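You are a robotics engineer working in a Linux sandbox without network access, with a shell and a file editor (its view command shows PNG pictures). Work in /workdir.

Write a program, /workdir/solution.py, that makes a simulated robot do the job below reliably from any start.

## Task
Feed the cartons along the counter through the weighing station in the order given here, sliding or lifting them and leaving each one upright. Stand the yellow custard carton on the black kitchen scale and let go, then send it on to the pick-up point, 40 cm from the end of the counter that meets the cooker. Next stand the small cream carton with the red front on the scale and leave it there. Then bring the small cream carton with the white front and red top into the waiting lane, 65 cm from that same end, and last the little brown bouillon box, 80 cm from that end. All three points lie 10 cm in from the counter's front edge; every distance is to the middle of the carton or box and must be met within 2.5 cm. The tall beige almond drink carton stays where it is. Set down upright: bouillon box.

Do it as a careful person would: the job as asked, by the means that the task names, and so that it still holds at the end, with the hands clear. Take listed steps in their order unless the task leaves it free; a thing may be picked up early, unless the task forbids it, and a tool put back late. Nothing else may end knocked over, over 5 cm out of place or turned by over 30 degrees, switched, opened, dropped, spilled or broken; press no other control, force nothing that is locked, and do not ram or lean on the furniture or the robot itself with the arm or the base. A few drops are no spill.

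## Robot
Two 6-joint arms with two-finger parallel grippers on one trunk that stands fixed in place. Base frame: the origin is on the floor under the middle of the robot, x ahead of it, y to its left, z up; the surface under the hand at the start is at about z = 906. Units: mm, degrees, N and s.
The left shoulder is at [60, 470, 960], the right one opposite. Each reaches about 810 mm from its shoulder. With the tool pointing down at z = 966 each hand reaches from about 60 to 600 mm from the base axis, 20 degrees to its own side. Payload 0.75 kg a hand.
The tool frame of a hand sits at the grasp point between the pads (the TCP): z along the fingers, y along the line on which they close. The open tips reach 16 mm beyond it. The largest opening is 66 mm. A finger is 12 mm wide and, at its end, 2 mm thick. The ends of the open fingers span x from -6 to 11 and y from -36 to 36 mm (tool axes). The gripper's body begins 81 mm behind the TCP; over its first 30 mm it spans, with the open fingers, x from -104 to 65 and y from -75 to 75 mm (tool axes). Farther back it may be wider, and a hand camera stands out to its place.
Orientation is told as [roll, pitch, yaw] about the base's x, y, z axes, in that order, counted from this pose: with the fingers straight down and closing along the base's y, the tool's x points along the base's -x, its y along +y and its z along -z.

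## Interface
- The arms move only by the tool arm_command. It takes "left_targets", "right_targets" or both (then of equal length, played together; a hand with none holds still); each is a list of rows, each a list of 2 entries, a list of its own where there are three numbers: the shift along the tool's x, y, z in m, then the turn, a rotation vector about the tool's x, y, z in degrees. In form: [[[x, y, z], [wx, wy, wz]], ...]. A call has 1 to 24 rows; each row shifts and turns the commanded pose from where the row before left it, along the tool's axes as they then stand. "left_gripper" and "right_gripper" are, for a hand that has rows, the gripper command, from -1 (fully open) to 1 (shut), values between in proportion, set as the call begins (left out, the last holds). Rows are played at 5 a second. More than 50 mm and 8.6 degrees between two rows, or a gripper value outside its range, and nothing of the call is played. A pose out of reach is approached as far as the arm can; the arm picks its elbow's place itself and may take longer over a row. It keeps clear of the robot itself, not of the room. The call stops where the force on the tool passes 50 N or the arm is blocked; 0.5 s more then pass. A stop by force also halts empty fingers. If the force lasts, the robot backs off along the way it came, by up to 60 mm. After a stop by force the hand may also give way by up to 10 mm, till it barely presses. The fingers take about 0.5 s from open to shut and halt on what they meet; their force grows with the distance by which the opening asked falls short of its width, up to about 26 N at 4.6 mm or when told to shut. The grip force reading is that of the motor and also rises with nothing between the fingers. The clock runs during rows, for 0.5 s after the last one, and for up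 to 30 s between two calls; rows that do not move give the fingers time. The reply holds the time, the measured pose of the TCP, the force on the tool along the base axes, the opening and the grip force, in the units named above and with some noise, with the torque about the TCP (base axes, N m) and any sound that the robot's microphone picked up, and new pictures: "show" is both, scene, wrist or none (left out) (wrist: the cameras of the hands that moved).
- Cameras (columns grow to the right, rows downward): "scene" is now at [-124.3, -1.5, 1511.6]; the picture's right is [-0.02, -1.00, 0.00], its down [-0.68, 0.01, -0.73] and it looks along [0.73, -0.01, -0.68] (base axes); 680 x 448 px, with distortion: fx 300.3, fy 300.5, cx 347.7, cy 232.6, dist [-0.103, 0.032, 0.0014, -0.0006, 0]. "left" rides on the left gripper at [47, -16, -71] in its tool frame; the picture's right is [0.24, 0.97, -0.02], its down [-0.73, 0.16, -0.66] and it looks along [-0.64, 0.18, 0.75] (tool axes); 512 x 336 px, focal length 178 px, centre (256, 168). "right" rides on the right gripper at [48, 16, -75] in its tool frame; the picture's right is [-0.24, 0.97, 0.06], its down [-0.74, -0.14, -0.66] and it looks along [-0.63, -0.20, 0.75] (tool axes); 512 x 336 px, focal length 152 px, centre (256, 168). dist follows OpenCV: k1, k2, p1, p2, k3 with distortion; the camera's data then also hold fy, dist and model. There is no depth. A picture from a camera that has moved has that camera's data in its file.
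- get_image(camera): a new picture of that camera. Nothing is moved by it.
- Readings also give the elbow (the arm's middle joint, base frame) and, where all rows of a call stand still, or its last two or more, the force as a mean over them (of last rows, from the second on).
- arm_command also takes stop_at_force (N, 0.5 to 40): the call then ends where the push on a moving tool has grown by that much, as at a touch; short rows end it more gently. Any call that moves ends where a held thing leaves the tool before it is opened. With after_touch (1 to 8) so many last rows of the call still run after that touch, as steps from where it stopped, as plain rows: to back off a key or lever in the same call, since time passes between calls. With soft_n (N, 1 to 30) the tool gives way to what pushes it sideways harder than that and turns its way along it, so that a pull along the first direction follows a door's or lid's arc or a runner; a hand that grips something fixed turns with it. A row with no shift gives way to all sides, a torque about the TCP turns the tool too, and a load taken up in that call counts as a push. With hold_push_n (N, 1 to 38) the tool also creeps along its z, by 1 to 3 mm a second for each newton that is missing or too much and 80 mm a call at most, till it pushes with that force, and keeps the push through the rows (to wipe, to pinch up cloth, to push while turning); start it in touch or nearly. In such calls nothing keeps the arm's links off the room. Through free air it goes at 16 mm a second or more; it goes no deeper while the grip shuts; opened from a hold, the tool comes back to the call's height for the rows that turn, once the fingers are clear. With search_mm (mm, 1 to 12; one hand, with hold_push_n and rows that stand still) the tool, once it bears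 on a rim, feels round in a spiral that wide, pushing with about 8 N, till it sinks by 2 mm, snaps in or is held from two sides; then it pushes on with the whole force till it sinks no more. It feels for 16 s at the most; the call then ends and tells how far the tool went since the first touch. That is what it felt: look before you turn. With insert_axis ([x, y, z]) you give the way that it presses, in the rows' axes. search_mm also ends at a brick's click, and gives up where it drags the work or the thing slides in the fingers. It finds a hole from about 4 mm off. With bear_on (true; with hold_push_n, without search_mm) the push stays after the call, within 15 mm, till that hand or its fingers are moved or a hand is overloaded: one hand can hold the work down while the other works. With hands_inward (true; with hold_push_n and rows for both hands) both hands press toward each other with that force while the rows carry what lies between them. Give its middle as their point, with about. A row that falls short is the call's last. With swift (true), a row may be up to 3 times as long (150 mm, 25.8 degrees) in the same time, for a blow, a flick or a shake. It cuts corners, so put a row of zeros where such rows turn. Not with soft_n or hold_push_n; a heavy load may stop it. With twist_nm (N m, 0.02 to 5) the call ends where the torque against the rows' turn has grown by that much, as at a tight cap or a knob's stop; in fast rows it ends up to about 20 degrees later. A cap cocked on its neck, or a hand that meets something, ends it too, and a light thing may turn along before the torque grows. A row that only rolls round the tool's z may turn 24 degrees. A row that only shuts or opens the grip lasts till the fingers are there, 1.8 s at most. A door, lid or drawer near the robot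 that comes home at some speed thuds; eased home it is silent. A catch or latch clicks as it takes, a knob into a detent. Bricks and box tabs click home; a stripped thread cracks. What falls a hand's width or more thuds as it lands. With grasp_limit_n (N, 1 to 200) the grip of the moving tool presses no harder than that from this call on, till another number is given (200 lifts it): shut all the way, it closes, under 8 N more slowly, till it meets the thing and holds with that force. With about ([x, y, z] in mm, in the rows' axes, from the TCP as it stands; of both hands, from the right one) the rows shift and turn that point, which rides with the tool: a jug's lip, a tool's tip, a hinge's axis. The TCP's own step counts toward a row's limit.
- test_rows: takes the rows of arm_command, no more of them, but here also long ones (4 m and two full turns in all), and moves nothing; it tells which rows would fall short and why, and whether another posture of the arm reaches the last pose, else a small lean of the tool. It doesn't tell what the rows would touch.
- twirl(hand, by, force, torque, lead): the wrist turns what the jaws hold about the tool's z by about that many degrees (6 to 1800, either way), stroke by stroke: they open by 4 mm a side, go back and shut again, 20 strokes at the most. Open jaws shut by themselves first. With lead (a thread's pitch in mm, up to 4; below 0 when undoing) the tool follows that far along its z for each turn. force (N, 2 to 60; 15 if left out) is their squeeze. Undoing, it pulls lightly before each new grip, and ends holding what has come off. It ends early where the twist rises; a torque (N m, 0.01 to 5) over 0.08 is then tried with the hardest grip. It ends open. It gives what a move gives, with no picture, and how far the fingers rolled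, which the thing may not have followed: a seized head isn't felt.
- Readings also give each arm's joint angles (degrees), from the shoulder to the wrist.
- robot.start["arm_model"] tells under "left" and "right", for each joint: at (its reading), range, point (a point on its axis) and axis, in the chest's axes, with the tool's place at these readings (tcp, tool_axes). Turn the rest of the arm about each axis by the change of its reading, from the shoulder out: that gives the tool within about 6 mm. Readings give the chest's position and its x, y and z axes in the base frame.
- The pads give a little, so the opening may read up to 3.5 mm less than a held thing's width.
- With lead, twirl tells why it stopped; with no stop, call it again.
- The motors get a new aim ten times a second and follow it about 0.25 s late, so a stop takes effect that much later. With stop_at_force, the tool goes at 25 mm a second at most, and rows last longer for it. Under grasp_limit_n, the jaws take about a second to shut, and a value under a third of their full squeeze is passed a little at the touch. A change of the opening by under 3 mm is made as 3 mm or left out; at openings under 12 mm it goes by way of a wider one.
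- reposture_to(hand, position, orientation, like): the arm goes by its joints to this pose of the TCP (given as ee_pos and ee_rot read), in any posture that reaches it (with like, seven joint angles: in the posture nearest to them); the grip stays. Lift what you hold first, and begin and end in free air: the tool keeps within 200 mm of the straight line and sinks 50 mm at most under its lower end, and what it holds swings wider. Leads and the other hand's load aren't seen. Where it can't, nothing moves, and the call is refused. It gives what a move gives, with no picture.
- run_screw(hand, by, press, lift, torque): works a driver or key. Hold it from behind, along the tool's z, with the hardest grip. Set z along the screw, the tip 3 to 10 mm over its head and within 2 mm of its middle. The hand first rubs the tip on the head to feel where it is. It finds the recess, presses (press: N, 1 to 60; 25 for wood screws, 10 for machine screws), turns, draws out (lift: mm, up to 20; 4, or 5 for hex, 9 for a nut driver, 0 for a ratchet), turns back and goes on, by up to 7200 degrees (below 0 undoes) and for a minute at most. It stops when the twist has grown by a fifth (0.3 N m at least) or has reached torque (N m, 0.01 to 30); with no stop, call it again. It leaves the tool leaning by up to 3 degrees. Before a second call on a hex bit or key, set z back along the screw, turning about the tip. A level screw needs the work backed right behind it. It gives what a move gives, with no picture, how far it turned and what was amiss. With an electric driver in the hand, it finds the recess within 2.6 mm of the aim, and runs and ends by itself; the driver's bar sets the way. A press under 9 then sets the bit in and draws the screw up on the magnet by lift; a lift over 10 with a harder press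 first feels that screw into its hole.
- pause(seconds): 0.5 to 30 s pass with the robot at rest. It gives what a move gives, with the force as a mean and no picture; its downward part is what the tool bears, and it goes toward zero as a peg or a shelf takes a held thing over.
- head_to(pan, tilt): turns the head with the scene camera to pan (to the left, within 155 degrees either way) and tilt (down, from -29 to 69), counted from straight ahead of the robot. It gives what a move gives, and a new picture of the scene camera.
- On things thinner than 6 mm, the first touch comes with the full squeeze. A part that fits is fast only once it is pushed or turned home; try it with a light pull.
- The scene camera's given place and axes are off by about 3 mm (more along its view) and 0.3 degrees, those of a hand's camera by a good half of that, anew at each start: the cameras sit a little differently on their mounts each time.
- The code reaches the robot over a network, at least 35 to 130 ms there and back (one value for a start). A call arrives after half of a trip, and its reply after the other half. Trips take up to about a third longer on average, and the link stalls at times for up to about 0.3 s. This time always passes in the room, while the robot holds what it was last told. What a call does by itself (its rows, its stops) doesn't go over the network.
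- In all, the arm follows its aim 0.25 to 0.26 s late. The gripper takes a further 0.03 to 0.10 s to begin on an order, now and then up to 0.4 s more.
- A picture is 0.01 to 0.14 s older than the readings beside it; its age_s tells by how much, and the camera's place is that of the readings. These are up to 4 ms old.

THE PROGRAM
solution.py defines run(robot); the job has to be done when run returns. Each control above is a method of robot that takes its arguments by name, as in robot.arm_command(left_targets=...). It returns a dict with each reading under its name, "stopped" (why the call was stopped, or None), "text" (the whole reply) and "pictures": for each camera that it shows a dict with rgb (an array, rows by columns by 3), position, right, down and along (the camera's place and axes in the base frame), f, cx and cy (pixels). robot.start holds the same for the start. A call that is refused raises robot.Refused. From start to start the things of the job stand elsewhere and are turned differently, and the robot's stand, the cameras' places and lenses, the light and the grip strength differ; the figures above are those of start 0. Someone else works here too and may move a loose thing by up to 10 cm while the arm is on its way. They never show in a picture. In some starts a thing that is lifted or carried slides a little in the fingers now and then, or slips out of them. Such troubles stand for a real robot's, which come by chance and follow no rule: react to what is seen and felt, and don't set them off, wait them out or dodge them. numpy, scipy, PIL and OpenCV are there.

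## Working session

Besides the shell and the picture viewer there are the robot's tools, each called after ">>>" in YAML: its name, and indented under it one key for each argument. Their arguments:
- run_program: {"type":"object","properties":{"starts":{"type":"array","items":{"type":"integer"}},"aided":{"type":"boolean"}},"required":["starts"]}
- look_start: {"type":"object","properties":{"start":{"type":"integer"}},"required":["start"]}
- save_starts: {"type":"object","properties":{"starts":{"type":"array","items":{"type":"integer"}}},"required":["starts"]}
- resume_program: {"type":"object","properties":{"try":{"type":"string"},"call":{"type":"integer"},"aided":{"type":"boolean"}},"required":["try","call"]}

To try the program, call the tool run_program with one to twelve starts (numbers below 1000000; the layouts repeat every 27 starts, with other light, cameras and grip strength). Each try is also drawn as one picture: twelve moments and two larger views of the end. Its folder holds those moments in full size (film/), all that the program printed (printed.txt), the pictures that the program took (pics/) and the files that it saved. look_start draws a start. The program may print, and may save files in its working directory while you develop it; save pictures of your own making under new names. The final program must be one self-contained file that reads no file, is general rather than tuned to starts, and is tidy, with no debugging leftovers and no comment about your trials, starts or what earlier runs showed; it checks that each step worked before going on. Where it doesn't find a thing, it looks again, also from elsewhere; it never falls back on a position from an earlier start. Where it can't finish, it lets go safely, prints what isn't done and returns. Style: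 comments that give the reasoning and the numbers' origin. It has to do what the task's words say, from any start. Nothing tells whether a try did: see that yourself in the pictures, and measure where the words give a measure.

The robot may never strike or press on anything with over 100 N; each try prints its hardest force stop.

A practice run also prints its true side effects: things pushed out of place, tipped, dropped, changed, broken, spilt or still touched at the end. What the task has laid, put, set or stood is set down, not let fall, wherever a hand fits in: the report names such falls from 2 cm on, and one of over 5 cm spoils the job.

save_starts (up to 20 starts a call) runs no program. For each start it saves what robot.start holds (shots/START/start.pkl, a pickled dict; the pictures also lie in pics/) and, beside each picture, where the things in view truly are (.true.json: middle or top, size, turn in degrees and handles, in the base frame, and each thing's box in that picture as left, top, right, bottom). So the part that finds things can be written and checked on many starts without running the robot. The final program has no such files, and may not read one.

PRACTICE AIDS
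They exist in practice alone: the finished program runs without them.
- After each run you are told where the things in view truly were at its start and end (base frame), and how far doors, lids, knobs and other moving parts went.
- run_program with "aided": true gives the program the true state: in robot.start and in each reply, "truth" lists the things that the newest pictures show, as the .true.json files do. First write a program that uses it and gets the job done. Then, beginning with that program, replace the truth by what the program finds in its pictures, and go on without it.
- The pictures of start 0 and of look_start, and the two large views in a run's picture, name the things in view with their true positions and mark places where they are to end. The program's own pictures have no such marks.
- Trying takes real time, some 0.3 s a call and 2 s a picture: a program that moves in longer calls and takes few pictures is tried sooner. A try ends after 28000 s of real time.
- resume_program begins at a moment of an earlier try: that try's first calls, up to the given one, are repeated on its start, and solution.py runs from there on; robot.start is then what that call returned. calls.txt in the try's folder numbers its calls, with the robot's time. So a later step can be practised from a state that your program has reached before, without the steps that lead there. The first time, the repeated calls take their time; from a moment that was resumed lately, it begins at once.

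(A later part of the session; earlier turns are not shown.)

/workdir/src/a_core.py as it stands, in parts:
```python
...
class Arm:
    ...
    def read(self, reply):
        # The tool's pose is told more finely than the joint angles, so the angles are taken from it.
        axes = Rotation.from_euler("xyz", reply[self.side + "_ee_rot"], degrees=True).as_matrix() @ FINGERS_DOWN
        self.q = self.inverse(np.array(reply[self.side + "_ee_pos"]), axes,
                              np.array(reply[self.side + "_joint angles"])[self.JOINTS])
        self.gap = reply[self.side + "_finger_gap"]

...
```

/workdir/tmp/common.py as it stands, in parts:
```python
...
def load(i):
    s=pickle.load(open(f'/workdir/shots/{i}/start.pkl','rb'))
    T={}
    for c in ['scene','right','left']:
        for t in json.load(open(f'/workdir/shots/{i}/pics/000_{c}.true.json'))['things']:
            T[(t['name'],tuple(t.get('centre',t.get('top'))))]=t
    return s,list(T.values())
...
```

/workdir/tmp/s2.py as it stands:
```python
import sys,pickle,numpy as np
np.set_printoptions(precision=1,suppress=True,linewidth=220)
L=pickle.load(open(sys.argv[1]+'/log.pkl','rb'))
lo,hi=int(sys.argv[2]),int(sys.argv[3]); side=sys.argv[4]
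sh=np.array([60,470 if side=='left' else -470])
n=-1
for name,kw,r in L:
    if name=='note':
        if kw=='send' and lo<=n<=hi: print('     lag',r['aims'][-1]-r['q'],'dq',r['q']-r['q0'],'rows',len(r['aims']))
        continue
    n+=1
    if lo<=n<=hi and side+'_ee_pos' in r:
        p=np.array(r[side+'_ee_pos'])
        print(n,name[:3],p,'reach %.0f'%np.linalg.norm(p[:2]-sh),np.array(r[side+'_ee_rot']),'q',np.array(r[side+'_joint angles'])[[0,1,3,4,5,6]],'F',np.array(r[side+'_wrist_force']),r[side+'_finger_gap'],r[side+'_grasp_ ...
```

>>> run_program:
  starts: [28,30,32,33,34,36,45,17]
  aided: true

```text
start 28: the program ran to its end; ended at 231 s after 103 calls; force stops 0; side effects: none; picture: runs/020_start28/film.png
truly, at the start (base frame, mm): custard carton middle [531.0, -215.0, 968.0], turned -98.0 degrees; kitchen scale pan top [623.0, -43.0, 920.0], turned -92.0 degrees; counter worktop top [565.0, -112.0, 902.0], turned -91.0 degrees; light cream carton middle [548.0, -318.0, 968.0], turned -54.0 degrees; light cream carton middle [493.0, -411.0, 968.0], turned 46.0 degrees; bouillon box middle [362.0, -462.0, 938.0], turned -91.0 degrees; saucepan lid middle [423.0, 602.0, 1037.0], turned -1.0 degrees; lid middle [493.0, -411.0, 1033.0], turned 46.0 degrees; saucepan middle [506.0, 600.0, 971.0], turned -1.0 degrees; lid middle [548.0, -318.0, 1033.0], turned -54.0 degrees; lid middle [531.0, -215.0, 1033.0], turned -98.0 degrees; cooker oven dial middle [258.0, 525.0, 825.0], turned to 0.0 degrees (shut 0.0, open 260.0); blender speed dial middle [543.0, -558.0, 986.0], turned to 0.0 degrees (shut 0.0, open 120.0); cooker front right knob middle [260.0, 642.0, 825.0], turned to 0.0 degrees (shut 0.0, open 160.0); blender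 jug middle [635.0, -531.0, 1154.0], turned -59.0 degrees; blender lid middle [622.0, -510.0, 1264.0], turned -59.0 degrees
truly, at the end (base frame, mm): custard carton middle [356.0, 30.0, 968.0], turned -37.0 degrees; kitchen scale pan top [623.0, -43.0, 920.0], turned -92.0 degrees; counter worktop top [565.0, -112.0, 902.0], turned -91.0 degrees; light cream carton middle [613.0, -55.0, 986.0], turned -13.0 degrees; light cream carton middle [351.0, -215.0, 968.0], turned 79.0 degrees; bouillon box middle [347.0, -363.0, 938.0], turned -92.0 degrees; saucepan lid middle [423.0, 602.0, 1037.0], turned -1.0 degrees; mug middle [-25.0, -811.0, 949.0], turned -44.0 degrees; saucepan middle [506.0, 600.0, 971.0], turned -1.0 degrees; cooker front right knob middle [260.0, 642.0, 825.0], turned to 0.0 degrees (shut 0.0, open 160.0); cooker oven dial middle [258.0, 525.0, 825.0], turned to 0.0 degrees (shut 0.0, open 260.0); cooker back right knob middle [263.0, 758.0, 825.0], turned to 0.0 degrees (shut 0.0, open 160.0); sponge middle [-190.0, -825.0, 918.0]; kettle switch middle [-72.0, -1011.0, 940.0], turned to 0.0 degrees (shut 0.0, open 14.0); kettle lid middle [-22.0, -1109.0, 1116.0], turned to -0.0 degrees (shut 0.0, open 82.0); cooker back left knob middle [266.0, 874.0, 825.0], turned to 0.0 degrees (shut 0.0, open 160.0)
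truly, parts that move: cooker oven dial turns from 0 (shut) to 260 (open) degrees: 0 at the start, 0 to 0 on the way, 0 at the end; blender speed dial turns from 0 (shut) to 120 (open) degrees: 0 at the start, 0 to 0 on the way, 0 at the end; cooker front right knob turns from 0 (shut) to 160 (open) degrees: 0 at the start, 0 to 0 on the way, 0 at the end; cooker back right knob turns from 0 (shut) to 160 (open) degrees: 0 at the start, 0 to 0 on the way, 0 at the end; cooker back left knob turns from 0 (shut) to 160 (open) degrees: 0 at the start, 0 to 0 on the way, 0 at the end; kitchen scale tare button slides from 0 (shut) to 2 (open) mm: -0 at the start, -0 to -0 on the way, -0 at the end; top counter drawer slides from 0 (shut) to 475 (open) mm: 0 at the start, 0 to 0 on the way, 0 at the end; kettle switch turns from 0 (shut) to 14 (open) degrees: 0 at the start, 0 to 0 on the way, 0 at the end

start 30: the program ran to its end; ended at 228 s after 104 calls; force stops 0; side effects: none; picture: runs/020_start30/film.png
truly, at the start (base frame, mm): custard carton middle [639.0, -471.0, 976.0], turned -103.0 degrees; kitchen scale pan top [692.0, -292.0, 928.0], turned -88.0 degrees; counter worktop top [669.0, -320.0, 910.0], turned -84.0 degrees; light cream carton middle [645.0, -566.0, 976.0], turned 136.0 degrees; light cream carton middle [609.0, -654.0, 976.0], turned -101.0 degrees; bouillon box middle [508.0, -729.0, 946.0], turned -84.0 degrees; saucepan lid middle [439.0, 371.0, 1045.0], turned 6.0 degrees; saucepan middle [522.0, 379.0, 979.0], turned 6.0 degrees; cooker back right knob middle [261.0, 506.0, 833.0], turned to 0.0 degrees (shut 0.0, open 160.0); cooker front right knob middle [273.0, 390.0, 833.0], turned to 0.0 degrees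 (shut 0.0, open 160.0); cooker back left knob middle [249.0, 621.0, 833.0], turned to 0.0 degrees (shut 0.0, open 160.0); cooker oven dial middle [285.0, 274.0, 833.0], turned to 0.0 degrees (shut 0.0, open 260.0); kitchen scale tare button middle [589.0, -350.0, 929.0], slid to -0.0 (shut 0.0, open 2.0); lid middle [639.0, -471.0, 1041.0], turned -103.0 degrees; iron skillet middle [636.0, 709.0, 961.0], turned 156.0 degrees; lid middle [645.0, -566.0, 1041.0], turned 136.0 degrees
truly, at the end (base frame, mm): custard carton middle [443.0, -200.0, 976.0], turned -58.0 degrees; kitchen scale pan top [692.0, -292.0, 928.0], turned -88.0 degrees; counter worktop top [669.0, -320.0, 910.0], turned -84.0 degrees; light cream carton middle [693.0, -293.0, 994.0], turned 175.0 degrees; light cream carton middle [469.0, -450.0, 976.0], turned -80.0 degrees; bouillon box middle [487.0, -592.0, 946.0], turned -58.0 degrees; cooker back left knob middle [249.0, 621.0, 833.0], turned to 0.0 degrees (shut 0.0, open 160.0); cooker front left knob middle [237.0, 737.0, 833.0], turned to 0.0 degrees (shut 0.0, open 160.0); cooker back right knob middle [261.0, 506.0, 833.0], turned to 0.0 degrees (shut 0.0, open 160.0); saucepan lid middle [439.0, 371.0, 1045.0], turned 6.0 degrees; saucepan middle [522.0, 379.0, 979.0], turned 6.0 degrees; cooker front right knob middle [273.0, 390.0, 833.0], turned to 0.0 degrees (shut 0.0, open 160.0)
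truly, parts that move: cooker back right knob turns from 0 (shut) to 160 (open) degrees: 0 at the start, 0 to 0 on the way, 0 at the end; cooker front right knob turns from 0 (shut) to 160 (open) degrees: 0 at the start, 0 to 0 on the way, 0 at the end; cooker back left knob turns from 0 (shut) to 160 (open) degrees: 0 at the start, 0 to 0 on the way, 0 at the end; cooker oven dial turns from 0 (shut) to 260 (open) degrees: 0 at the start, 0 to 0 on the way, 0 at the end; kitchen scale tare button slides from 0 (shut) to 2 (open) mm: -0 at the start, -0 to -0 on the way, -0 at the end; cooker front left knob turns from 0 (shut) to 160 (open) degrees: 0 at the start, 0 to 0 on the way, 0 at the end; top counter drawer slides from 0 (shut) to 475 (open) mm: 0 at the start, 0 to 0 on the way, 0 at the end; blender speed dial turns from 0 (shut) to 120 (open) degrees: 0 at the start, 0 to 0 on the way, 0 at the end

start 32: the program ran to its end; ended at 238 s after 105 calls; force stops 0; side effects: none; picture: runs/020_start32/film.png
truly, at the start (base frame, mm): custard carton middle [551.0, -217.0, 982.0], turned -104.0 degrees; kitchen scale pan top [625.0, -65.0, 934.0], turned -102.0 degrees; counter worktop top [599.0, -57.0, 916.0], turned -89.0 degrees; light cream carton middle [587.0, -362.0, 982.0], turned 143.0 degrees; light cream carton middle [518.0, -452.0, 982.0], turned 36.0 degrees; bouillon box middle [377.0, -528.0, 952.0], turned -89.0 degrees; lid middle [518.0, -452.0, 1047.0], turned 36.0 degrees; saucepan lid middle [423.0, 648.0, 1051.0], turned 1.0 degrees; saucepan middle [507.0, 650.0, 985.0], turned 1.0 degrees; lid middle [587.0, -362.0, 1047.0], turned 143.0 degrees; lid middle [551.0, -217.0, 1047.0], turned -104.0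 degrees; cooker oven dial middle [262.0, 564.0, 839.0], turned to 0.0 degrees (shut 0.0, open 260.0); blender speed dial middle [662.0, -436.0, 1000.0], turned to 0.0 degrees (shut 0.0, open 120.0); wooden spatula middle [734.0, 358.0, 1073.0], turned 169.0 degrees; cooker front right knob middle [259.0, 680.0, 839.0], turned to 0.0 degrees (shut 0.0, open 160.0); whisk middle [763.0, 376.0, 1070.0], turned 150.0 degrees
truly, at the end (base frame, mm): custard carton middle [385.0, 73.0, 982.0], turned -87.0 degrees; counter worktop top [599.0, -57.0, 916.0], turned -89.0 degrees; light cream carton middle [613.0, -76.0, 1000.0], turned -164.0 degrees; light cream carton middle [395.0, -177.0, 982.0], turned 76.0 degrees; bouillon box middle [395.0, -322.0, 952.0], turned -63.0 degrees; saucepan lid middle [423.0, 648.0, 1051.0], turned 1.0 degrees; mug middle [109.0, -862.0, 963.0], turned -28.0 degrees; saucepan middle [507.0, 650.0, 985.0], turned 1.0 degrees; sponge middle [-120.0, -806.0, 932.0]; cooker oven dial middle [262.0, 564.0, 839.0], turned to 0.0 degrees (shut 0.0, open 260.0); cooker front right knob middle [259.0, 680.0, 839.0], turned to 0.0 degrees (shut 0.0, open 160.0); kettle switch middle [7.0, -986.0, 954.0], turned to 0.0 degrees (shut 0.0, open 14.0); cooker back right knob middle [256.0, 797.0, 839.0], turned to 0.0 degrees (shut 0.0, open 160.0); kettle lid middle [62.0, -1082.0, 1130.0], turned to -0.0 degrees (shut 0.0, open 82.0); kettle middle [34.0, -1082.0, 1030.0], turned -179.0 degrees
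truly, parts that move: cooker oven dial turns from 0 (shut) to 260 (open) degrees: 0 at the start, 0 to 0 on the way, 0 at the end; blender speed dial turns from 0 (shut) to 120 (open) degrees: 0 at the start, 0 to 0 on the way, 0 at the end; cooker front right knob turns from 0 (shut) to 160 (open) degrees: 0 at the start, 0 to 0 on the way, 0 at the end; cooker back right knob turns from 0 (shut) to 160 (open) degrees: 0 at the start, 0 to 0 on the way, 0 at the end; kitchen scale tare button slides from 0 (shut) to 2 (open) mm: -0 at the start, -0 to -0 on the way, -0 at the end; top counter drawer slides from 0 (shut) to 475 (open) mm: 0 at the start, 0 to 0 on the way, 0 at the end; microwave door turns from 0 (shut) to 100 (open) degrees: 0 at the start, 0 to 0 on the way, 0 at the end; kettle switch turns from 0 (shut) to 14 (open) degrees: 0 at the start, 0 to 0 on the way, 0 at the end

start 33: the program ran to its end; ended at 232 s after 105 calls; force stops 0; side effects: none; picture: runs/020_start33/film.png
truly, at the start (base frame, mm): custard carton middle [489.0, -244.0, 975.0], turned -76.0 degrees; kitchen scale pan top [603.0, -64.0, 926.0], turned -81.0 degrees; counter worktop top [564.0, -121.0, 908.0], turned -95.0 degrees; light cream carton middle [467.0, -383.0, 975.0], turned -14.0 degrees; light cream carton middle [432.0, -463.0, 975.0], turned 130.0 degrees; bouillon box middle [325.0, -490.0, 944.0], turned -95.0 degrees; lid middle [432.0, -463.0, 1039.0], turned 130.0 degrees; lid middle [467.0, -383.0, 1039.0], turned -14.0 degrees; saucepan lid middle [475.0, 600.0, 1043.0], turned -5.0 degrees; blender speed dial middle [520.0, -502.0, 993.0], turned to 0.0 degrees (shut 0.0, open 120.0); saucepan middle [558.0, 592.0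, 977.0], turned -5.0 degrees; lid middle [489.0, -244.0, 1039.0], turned -76.0 degrees; blender jug middle [582.0, -575.0, 1161.0], turned -125.0 degrees; cooker oven dial middle [304.0, 536.0, 831.0], turned to 0.0 degrees (shut 0.0, open 260.0); blender lid middle [596.0, -555.0, 1270.0], turned -125.0 degrees; cooker front right knob middle [316.0, 652.0, 831.0], turned to 0.0 degrees (shut 0.0, open 160.0)
truly, at the end (base frame, mm): custard carton middle [369.0, 37.0, 975.0], turned -14.0 degrees; kitchen scale pan top [603.0, -64.0, 926.0], turned -81.0 degrees; counter worktop top [564.0, -121.0, 908.0], turned -95.0 degrees; light cream carton middle [592.0, -77.0, 993.0], turned 48.0 degrees; light cream carton middle [347.0, -210.0, 975.0], turned 170.0 degrees; bouillon box middle [331.0, -360.0, 944.0], turned -96.0 degrees; mug middle [-42.0, -756.0, 956.0], turned 1.0 degrees; saucepan lid middle [475.0, 600.0, 1043.0], turned -5.0 degrees; saucepan middle [558.0, 592.0, 977.0], turned -5.0 degrees; cooker front right knob middle [316.0, 652.0, 831.0], turned to 0.0 degrees (shut 0.0, open 160.0); cooker oven dial middle [304.0, 536.0, 831.0], turned to 0.0 degrees (shut 0.0, open 260.0); cooker back right knob middle [327.0, 768.0, 831.0], turned to 0.0 degrees (shut 0.0, open 160.0); sponge middle [-240.0, -778.0, 924.0]; kettle switch middle [-135.0, -972.0, 946.0], turned to 0.0 degrees (shut 0.0, open 14.0); kettle lid middle [-93.0, -1074.0, 1123.0], turned to -0.0 degrees (shut 0.0, open 82.0)
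truly, parts that move: blender speed dial turns from 0 (shut) to 120 (open) degrees: 0 at the start, 0 to 0 on the way, 0 at the end; cooker oven dial turns from 0 (shut) to 260 (open) degrees: 0 at the start, 0 to 0 on the way, 0 at the end; cooker front right knob turns from 0 (shut) to 160 (open) degrees: 0 at the start, 0 to 0 on the way, 0 at the end; cooker back right knob turns from 0 (shut) to 160 (open) degrees: 0 at the start, 0 to 0 on the way, 0 at the end; kitchen scale tare button slides from 0 (shut) to 2 (open) mm: -0 at the start, -0 to -0 on the way, -0 at the end; top counter drawer slides from 0 (shut) to 475 (open) mm: 0 at the start, 0 to 0 on the way, 0 at the end; kettle switch turns from 0 (shut) to 14 (open) degrees: 0 at the start, 0 to 0 on the way, 0 at the end; kettle lid turns from 0 (shut) to 82 (open) degrees: -0 at the start, -0 to -0 on the way, -0 at the end

start 34: the program ran to its end; ended at 223 s after 101 calls; force stops 0; side effects: none; picture: runs/020_start34/film.png
truly, at the start (base frame, mm): custard carton middle [511.0, -484.0, 982.0], turned -89.0 degrees; kitchen scale pan top [581.0, -295.0, 933.0], turned -79.0 degrees; counter worktop top [563.0, -354.0, 915.0], turned -94.0 degrees; light cream carton middle [506.0, -622.0, 982.0], turned -170.0 degrees; light cream carton middle [469.0, -697.0, 982.0], turned 48.0 degrees; bouillon box middle [313.0, -737.0, 951.0], turned -94.0 degrees; saucepan lid middle [450.0, 364.0, 1050.0], turned -4.0 degrees; saucepan middle [533.0, 359.0, 984.0], turned -4.0 degrees; cooker back right knob middle [296.0, 527.0, 838.0], turned to 0.0 degrees (shut 0.0, open 160.0); cooker front right knob middle [289.0, 411.0, 838.0], turned to 0.0 degrees (shut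 0.0, open 160.0); lid middle [469.0, -697.0, 1046.0], turned 48.0 degrees; cooker back left knob middle [304.0, 643.0, 838.0], turned to 0.0 degrees (shut 0.0, open 160.0); cooker oven dial middle [282.0, 295.0, 838.0], turned to 0.0 degrees (shut 0.0, open 260.0); lid middle [506.0, -622.0, 1046.0], turned -170.0 degrees; cooker front left knob middle [311.0, 759.0, 838.0], turned to 0.0 degrees (shut 0.0, open 160.0)
truly, at the end (base frame, mm): custard carton middle [361.0, -203.0, 982.0], turned -47.0 degrees; kitchen scale pan top [581.0, -295.0, 933.0], turned -79.0 degrees; counter worktop top [563.0, -354.0, 915.0], turned -94.0 degrees; light cream carton middle [584.0, -295.0, 1000.0], turned -118.0 degrees; light cream carton middle [349.0, -451.0, 982.0], turned 73.0 degrees; bouillon box middle [336.0, -598.0, 951.0], turned -68.0 degrees; cooker back left knob middle [304.0, 643.0, 838.0], turned to 0.0 degrees (shut 0.0, open 160.0); cooker back right knob middle [296.0, 527.0, 838.0], turned to 0.0 degrees (shut 0.0, open 160.0); saucepan lid middle [450.0, 364.0, 1050.0], turned -4.0 degrees; lid middle [349.0, -451.0, 1046.0], turned 73.0 degrees; cooker front left knob middle [311.0, 759.0, 838.0], turned to 0.0 degrees (shut 0.0, open 160.0); cooker front right knob middle [289.0, 411.0, 838.0], turned to 0.0 degrees (shut 0.0, open 160.0); saucepan middle [533.0, 359.0, 984.0], turned -4.0 degrees
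truly, parts that move: cooker back right knob turns from 0 (shut) to 160 (open) degrees: 0 at the start, 0 to 0 on the way, 0 at the end; cooker front right knob turns from 0 (shut) to 160 (open) degrees: 0 at the start, 0 to 0 on the way, 0 at the end; cooker back left knob turns from 0 (shut) to 160 (open) degrees: 0 at the start, 0 to 0 on the way, 0 at the end; cooker oven dial turns from 0 (shut) to 260 (open) degrees: 0 at the start, 0 to 0 on the way, 0 at the end; cooker front left knob turns from 0 (shut) to 160 (open) degrees: 0 at the start, 0 to 0 on the way, 0 at the end; blender speed dial turns from 0 (shut) to 120 (open) degrees: 0 at the start, 0 to 0 on the way, 0 at the end; kitchen scale tare button slides from 0 (shut) to 2 (open) mm: -0 at the start, -0 to -0 on the way, -0 at the end; top counter drawer slides from 0 (shut) to 475 (open) mm: 0 at the start, 0 to 0 on the way, 0 at the end

start 36: the program ran to its end; ended at 241 s after 106 calls; force stops 0; side effects: none; picture: runs/020_start36/film.png
truly, at the start (base frame, mm): custard carton middle [515.0, -384.0, 983.0], turned -106.0 degrees; kitchen scale pan top [597.0, -201.0, 935.0], turned -97.0 degrees; counter worktop top [578.0, -189.0, 917.0], turned -94.0 degrees; light cream carton middle [533.0, -479.0, 983.0], turned -159.0 degrees; light cream carton middle [449.0, -611.0, 983.0], turned -118.0 degrees; bouillon box middle [323.0, -607.0, 953.0], turned -94.0 degrees; lid middle [515.0, -384.0, 1048.0], turned -106.0 degrees; saucepan lid middle [475.0, 531.0, 1052.0], turned -4.0 degrees; lid middle [533.0, -479.0, 1048.0], turned -159.0 degrees; lid middle [449.0, -611.0, 1048.0], turned -118.0 degrees; saucepan middle [558.0, 524.0, 986.0],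 turned -4.0 degrees; kitchen scale tare button middle [487.0, -242.0, 936.0], slid to -0.0 (shut 0.0, open 2.0); cooker oven dial middle [306.0, 464.0, 840.0], turned to 0.0 degrees (shut 0.0, open 260.0); cooker front right knob middle [315.0, 579.0, 840.0], turned to 0.0 degrees (shut 0.0, open 160.0); blender jug middle [626.0, -641.0, 1169.0], turned -45.0 degrees; kitchen scale middle [579.0, -198.0, 926.0], turned -97.0 degrees
truly, at the end (base frame, mm): custard carton middle [377.0, -34.0, 983.0], turned -77.0 degrees; kitchen scale pan top [597.0, -201.0, 935.0], turned -97.0 degrees; counter worktop top [578.0, -189.0, 917.0], turned -94.0 degrees; light cream carton middle [597.0, -199.0, 1001.0], turned -131.0 degrees; light cream carton middle [362.0, -281.0, 983.0], turned -66.0 degrees; bouillon box middle [346.0, -430.0, 953.0], turned -69.0 degrees; saucepan lid middle [475.0, 531.0, 1052.0], turned -4.0 degrees; mug middle [-31.0, -941.0, 964.0], turned 29.0 degrees; cooker front right knob middle [315.0, 579.0, 840.0], turned to 0.0 degrees (shut 0.0, open 160.0); cooker back right knob middle [323.0, 695.0, 840.0], turned to 0.0 degrees (shut 0.0, open 160.0); saucepan middle [558.0, 524.0, 986.0], turned -4.0 degrees; cooker oven dial middle [306.0, 464.0, 840.0], turned to 0.0 degrees (shut 0.0, open 260.0); sponge middle [-213.0, -861.0, 933.0]; cooker back left knob middle [332.0, 811.0, 840.0], turned to 0.0 degrees (shut 0.0, open 160.0)
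truly, parts that move: kitchen scale tare button slides from 0 (shut) to 2 (open) mm: -0 at the start, -0 to -0 on the way, -0 at the end; cooker oven dial turns from 0 (shut) to 260 (open) degrees: 0 at the start, 0 to 0 on the way, 0 at the end; cooker front right knob turns from 0 (shut) to 160 (open) degrees: 0 at the start, 0 to 0 on the way, 0 at the end; cooker back right knob turns from 0 (shut) to 160 (open) degrees: 0 at the start, 0 to 0 on the way, 0 at the end; cooker back left knob turns from 0 (shut) to 160 (open) degrees: 0 at the start, 0 to 0 on the way, 0 at the end; blender speed dial turns from 0 (shut) to 120 (open) degrees: 0 at the start, 0 to 0 on the way, 0 at the end; top counter drawer slides from 0 (shut) to 475 (open) mm: 0 at the start, 0 to 0 on the way, 0 at the end

start 45: the program ran to its end; ended at 274 s after 117 calls; force stops 0; side effects: none; picture: runs/020_start45/film.png
truly, at the start (base frame, mm): custard carton middle [487.0, -136.0, 982.0], turned -99.0 degrees; kitchen scale pan top [578.0, 46.0, 934.0], turned -106.0 degrees; counter worktop top [561.0, -88.0, 916.0], turned -94.0 degrees; light cream carton middle [510.0, -228.0, 982.0], turned 103.0 degrees; light cream carton middle [451.0, -357.0, 982.0], turned 85.0 degrees; bouillon box middle [324.0, -400.0, 952.0], turned -94.0 degrees; lid middle [451.0, -357.0, 1047.0], turned 85.0 degrees; blender speed dial middle [503.0, -384.0, 1000.0], turned to 0.0 degrees (shut 0.0, open 120.0); lid middle [510.0, -228.0, 1047.0], turned 103.0 degrees; saucepan lid middle [448.0, 631.0, 1051.0], turned -4.0 degrees; blender jug middle [583.0, -438.0, 1168.0], turned -109.0 degrees; lid middle [487.0, -136.0, 1047.0], turned -99.0 degrees;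 saucepan middle [531.0, 626.0, 985.0], turned -4.0 degrees; blender lid middle [591.0, -414.0, 1278.0], turned -109.0 degrees; blender middle [591.0, -414.0, 991.0], turned -109.0 degrees; cooker oven dial middle [280.0, 561.0, 839.0], turned to 0.0 degrees (shut 0.0, open 260.0)
truly, at the end (base frame, mm): custard carton middle [356.0, 70.0, 982.0], turned -97.0 degrees; kitchen scale pan top [578.0, 46.0, 934.0], turned -106.0 degrees; counter worktop top [561.0, -88.0, 916.0], turned -94.0 degrees; light cream carton middle [574.0, 36.0, 1000.0], turned 150.0 degrees; light cream carton middle [345.0, -185.0, 982.0], turned 114.0 degrees; bouillon box middle [333.0, -337.0, 952.0], turned -119.0 degrees; mug middle [-71.0, -792.0, 963.0], turned 35.0 degrees; saucepan lid middle [448.0, 631.0, 1051.0], turned -4.0 degrees; saucepan middle [531.0, 626.0, 985.0], turned -4.0 degrees; cooker oven dial middle [280.0, 561.0, 839.0], turned to 0.0 degrees (shut 0.0, open 260.0); cooker front right knob middle [287.0, 677.0, 839.0], turned to 0.0 degrees (shut 0.0, open 160.0); sponge middle [-221.0, -770.0, 932.0]; kettle switch middle [-111.0, -960.0, 954.0], turned to 0.0 degrees (shut 0.0, open 14.0); kettle lid middle [-65.0, -1061.0, 1130.0], turned to -0.0 degrees (shut 0.0, open 82.0); kettle middle [-93.0, -1058.0, 1030.0], turned 176.0 degrees
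truly, parts that move: blender speed dial turns from 0 (shut) to 120 (open) degrees: 0 at the start, 0 to 0 on the way, 0 at the end; cooker oven dial turns from 0 (shut) to 260 (open) degrees: 0 at the start, 0 to 0 on the way, 0 at the end; cooker front right knob turns from 0 (shut) to 160 (open) degrees: 0 at the start, 0 to 0 on the way, 0 at the end; cooker back right knob turns from 0 (shut) to 160 (open) degrees: 0 at the start, 0 to 0 on the way, 0 at the end; kitchen scale tare button slides from 0 (shut) to 2 (open) mm: -0 at the start, -0 to -0 on the way, -0 at the end; top counter drawer slides from 0 (shut) to 475 (open) mm: 0 at the start, 0 to 0 on the way, 0 at the end; kettle switch turns from 0 (shut) to 14 (open) degrees: 0 at the start, 0 to 0 on the way, 0 at the end; kettle lid turns from 0 (shut) to 82 (open) degrees: -0 at the start, -0 to -0 on the way, -0 at the end

start 17: the program ran to its end; ended at 437 s after 202 calls; force stops 1, the hardest at 50 N; side effects: none; picture: runs/020_start17/film.png
truly, at the start (base frame, mm): custard carton middle [565.0, -127.0, 985.0], turned -88.0 degrees; kitchen scale pan top [632.0, 74.0, 936.0], turned -83.0 degrees; counter worktop top [627.0, -46.0, 918.0], turned -87.0 degrees; light cream carton middle [569.0, -230.0, 985.0], turned 27.0 degrees; light cream carton middle [546.0, -358.0, 985.0], turned 11.0 degrees; bouillon box middle [430.0, -411.0, 954.0], turned -87.0 degrees; saucepan lid middle [431.0, 654.0, 1054.0], turned 3.0 degrees; lid middle [546.0, -358.0, 1049.0], turned 11.0 degrees; lid middle [569.0, -230.0, 1049.0], turned 27.0 degrees; saucepan middle [514.0, 659.0, 987.0], turned 3.0 degrees; lid middle [565.0, -127.0, 1049.0], turned -88.0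 degrees; cooker oven dial middle [272.0, 565.0, 841.0], turned to 0.0 degrees (shut 0.0, open 260.0); cooker front right knob middle [265.0, 681.0, 841.0], turned to 0.0 degrees (shut 0.0, open 160.0); blender jug middle [685.0, -446.0, 1171.0], turned -123.0 degrees; slotted spoon middle [697.0, 369.0, 1089.0], turned 142.0 degrees; kitchen scale tare button middle [536.0, 7.0, 937.0], slid to -0.0 (shut 0.0, open 2.0)
truly, at the end (base frame, mm): custard carton middle [408.0, 88.0, 985.0], turned -69.0 degrees; kitchen scale pan top [632.0, 74.0, 936.0], turned -83.0 degrees; counter worktop top [627.0, -46.0, 918.0], turned -87.0 degrees; light cream carton middle [620.0, 88.0, 1003.0], turned 60.0 degrees; light cream carton middle [422.0, -165.0, 985.0], turned 45.0 degrees; bouillon box middle [430.0, -315.0, 954.0], turned -88.0 degrees; mug middle [157.0, -809.0, 966.0], turned -31.0 degrees; saucepan lid middle [431.0, 654.0, 1054.0], turned 3.0 degrees; sponge middle [-69.0, -816.0, 935.0]; saucepan middle [514.0, 659.0, 987.0], turned 3.0 degrees; cooker oven dial middle [272.0, 565.0, 841.0], turned to 0.0 degrees (shut 0.0, open 260.0); cooker front right knob middle [265.0, 681.0, 841.0], turned to 0.0 degrees (shut 0.0, open 160.0); cooker back right knob middle [259.0, 797.0, 841.0], turned to 0.0 degrees (shut 0.0, open 160.0); kettle switch middle [63.0, -992.0, 956.0], turned to 0.0 degrees (shut 0.0, open 14.0); kettle lid middle [120.0, -1086.0, 1133.0], turned to -0.0 degrees (shut 0.0, open 82.0)
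truly, parts that move: cooker oven dial turns from 0 (shut) to 260 (open) degrees: 0 at the start, 0 to 0 on the way, 0 at the end; cooker front right knob turns from 0 (shut) to 160 (open) degrees: 0 at the start, 0 to 0 on the way, 0 at the end; kitchen scale tare button slides from 0 (shut) to 2 (open) mm: -0 at the start, -0 to -0 on the way, -0 at the end; cooker back right knob turns from 0 (shut) to 160 (open) degrees: 0 at the start, 0 to 0 on the way, 0 at the end; blender speed dial turns from 0 (shut) to 120 (open) degrees: 0 at the start, 0 to 0 on the way, 0 at the end; top counter drawer slides from 0 (shut) to 475 (open) mm: 0 at the start, 0 to 0 on the way, 0 at the end; kettle lid turns from 0 (shut) to 82 (open) degrees: -0 at the start, -0 to -0 on the way, -0 at the end; kettle switch turns from 0 (shut) to 14 (open) degrees: 0 at the start, 0 to 0 on the way, 0 at the end
The left arm stopped while moving the red-fronted cream carton: stopped in row 5 (left hand): the held thing left the tool; the commanded pose is now the measured one
```

```bash
cd /workdir && python3 tmp/sc.py 020; grep -h -e EXC -e 'pick False' -e LOST runs/020*/trace.txt | grep -v 'in follow' | cut -c1-120; python3 tmp/s2.py runs/020_start28 26 31 right | grep -v lag
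cat > tmp/mv.py <<'E'
# reports things that moved between consecutive truths while no hand held anything, and tilts
import sys,pickle,glob,os,numpy as np
for p in sys.argv[1:]:
  for d in sorted(glob.glob(f'/workdir/runs/{p}*')):
    if not os.path.exists(d+'/log.pkl'): continue
    L=pickle.load(open(d+'/log.pkl','rb'));n=-1;last={};out=[];grip=-1
    for name,kw,r in L:
        if name=='note':continue
        n+=1
        if any(r.get(s+'_finger_gap',66)<40 for s in('left','right')): grip=n
        if r['pictures'] and 'truth' in r:
            T=[t for t in r['truth'] if any(k in t['name'] for k in('carton','bouil','scale pan','blender jug'))]
            for nm in {t['name'] for t in T}:
                P=np.array([t.get('centre',t.get('top')) for t in T if t['name']==nm])
                if nm.startswith('light') and len(P)<2: continue
                if nm in last:
                    dd=np.linalg.norm(P[:,None]-last[nm][1][None],axis=2).min(1).max()
                    if dd>6 and (grip<last[nm][0] or nm[:3] in('kit','alm','ble')): out.append(f'{nm[:7]} moved {dd:.0f} in {last[nm][0]}..{n}')
                last[nm]=(n,P)
            out+=[f"{t['name'][:7]} tilt {t['tilt']} at {n}" for t in T if t.get('tilt',0)>3][:1] if len(out)<6 else []
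    if out: print(os.path.basename(d),out)
E
python3 tmp/mv.py 011 012 019 020
```

```text
020_start17      calls 203 stops 2 cus [-2, -4] red [-15, -11] whi [1, -3] bou [1, -3] tilts [0, 0, 0, 0]
020_start28      calls 104 stops 0 cus [5, -3] red [12, -10] whi [0, -4] bou [-2, -6] tilts [0, 0, 0, 0]
020_start30      calls 105 stops 0 cus [0, -4] red [1, 1] whi [1, -4] bou [-6, -1] tilts [0, 0, 0, 0]
020_start32      calls 106 stops 0 cus [9, -4] red [11, -12] whi [9, 2] bou [4, -1] tilts [0, 0, 0, 0]
020_start33      calls 106 stops 0 cus [3, 0] red [14, -10] whi [1, 0] bou [1, -3] tilts [0, 0, 0, 0]
020_start34      calls 102 stops 0 cus [6, -4] red [0, 3] whi [5, 1] bou [2, -1] tilts [0, 0, 0, 0]
020_start36      calls 107 stops 0 cus [2, -3] red [-2, 0] whi [0, -1] bou [0, -7] tilts [0, 0, 0, 0]
020_start45      calls 118 stops 0 cus [0, -8] red [10, -3] whi [5, -1] bou [7, -2] tilts [0, 0, 0, 0]
 61 EXC in send Stop('stopped in row 5 (left hand): the force on the tool passed its limit at 50 N (the readings are fro
140 EXC in send Stop('stopped in row 5 (left hand): the held thing left the tool; the commanded pose is now the measured
26 arm [ 534.5 -225.  1037.4] reach 534 [ -0.3 -64.4   3.4] q [ 38.6   8.6 105.8 -80.2  32.2  95.5] F [-1.4  0.6  3.3] 26.1 6.8 
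27 arm [ 534.5 -225.  1037.5] reach 534 [ -0.1 -64.6   3.2] q [ 38.7   8.6 105.9 -80.8  32.2  96.2] F [1.6 1.4 6.7] 25.7 32.2 
28 arm [ 538.  -221.1 1048.9] reach 539 [ -0.6 -63.8   3.7] q [ 38.7   8.7 102.9 -74.6  32.8  89.1] F [-12.  -10.5  -7.2] 25.7 32.2 
29 arm [ 575.4 -142.6 1066.9] reach 611 [  0.5 -64.2  18.7] q [ 37.8  17.4  86.9 -53.7  20.8  60.3] F [-14.9 -11.   -5.4] 25.7 31.7 
30 arm [ 613.5  -57.9 1065.1] reach 690 [  2.  -63.1  34.5] q [36.6 32.9 61.7  0.3 22.4  0.7] F [-23.7 -15.5 -10.8] 25.7 31.8 
31 arm [ 613.9  -59.7 1051.2] reach 689 [  1.8 -63.6  34.6] q [36.5 32.8 64.8  0.3 18.8  0.5] F [6.4 4.  4.5] 25.7 32.1 
```

```bash
cd /workdir && ls runs/020_start28 runs/020_start28/film | head -40; cat runs/020_start28/printed.txt | head -5
python3 - <<'E'
s=open('tmp/mv.py').read()
s=s.replace("if any(r.get(s+'_finger_gap',66)<40 for s in('left','right')): grip=n","G+=[(n,np.array(r[s+'_ee_pos'][:2])) for s in('left','right') if r.get(s+'_finger_gap',66)<40]").replace("grip=-1","G=[]")
s=s.replace("""dd=np.linalg.norm(P[:,None]-last[nm][1][None],axis=2).min(1).max()""","""D=np.linalg.norm(P[:,None]-last[nm][1][None],axis=2).min(0);dd=D.max();old=last[nm][1][D.argmax()]""")
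s=s.replace("(grip<last[nm][0] or","(not any(k>=last[nm][0] and np.linalg.norm(p-old[:2])<40 for k,p in G) or")
open('tmp/mv.py','w').write(s)
E
python3 tmp/mv.py 0
```

```text
runs/020_start28:
calls.txt
film
film.png
log.pkl
pics
printed.txt
solution.py
trace.txt

runs/020_start28/film:
00_0s.png
01_11s.png
02_39s.png
03_77s.png
04_94s.png
05_105s.png
06_124s.png
07_139s.png
08_170s.png
09_182s.png
10_213s.png
11_231s.pngTraceback (most recent call last):
  File "/workdir/tmp/mv.py", line 7, in <module>
    for name,kw,r in L:
        ^^^^^^^^^
ValueError: not enough values to unpack (expected 3, got 2)
```

```bash
cd /workdir && python3 tmp/mv.py 009 010 011 012 019 020 2>&1 | tail; tail -3 runs/020_start28/calls.txt
```

```text
009_start0 ['custard moved 182 in 33..36', 'custard moved 265 in 79..87', 'light c moved 94 in 109..117', 'light c moved 295 in 138..141']
009_start1 ['custard moved 183 in 33..36', 'custard moved 268 in 80..83', 'light c moved 115 in 106..114', 'light c moved 244 in 132..136']
009_start5 ['custard moved 154 in 35..38', 'custard moved 260 in 78..82', 'light c moved 119 in 103..106', 'light c moved 307 in 124..128']
009_start6 ['custard moved 198 in 49..52', 'custard moved 7 in 98..101', 'custard moved 243 in 117..120', 'light c moved 93 in 140..148', 'light c moved 272 in 172..175']
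101 228.0 s arm_command
102 231.4 s arm_command
103 231.4 s get_image
```

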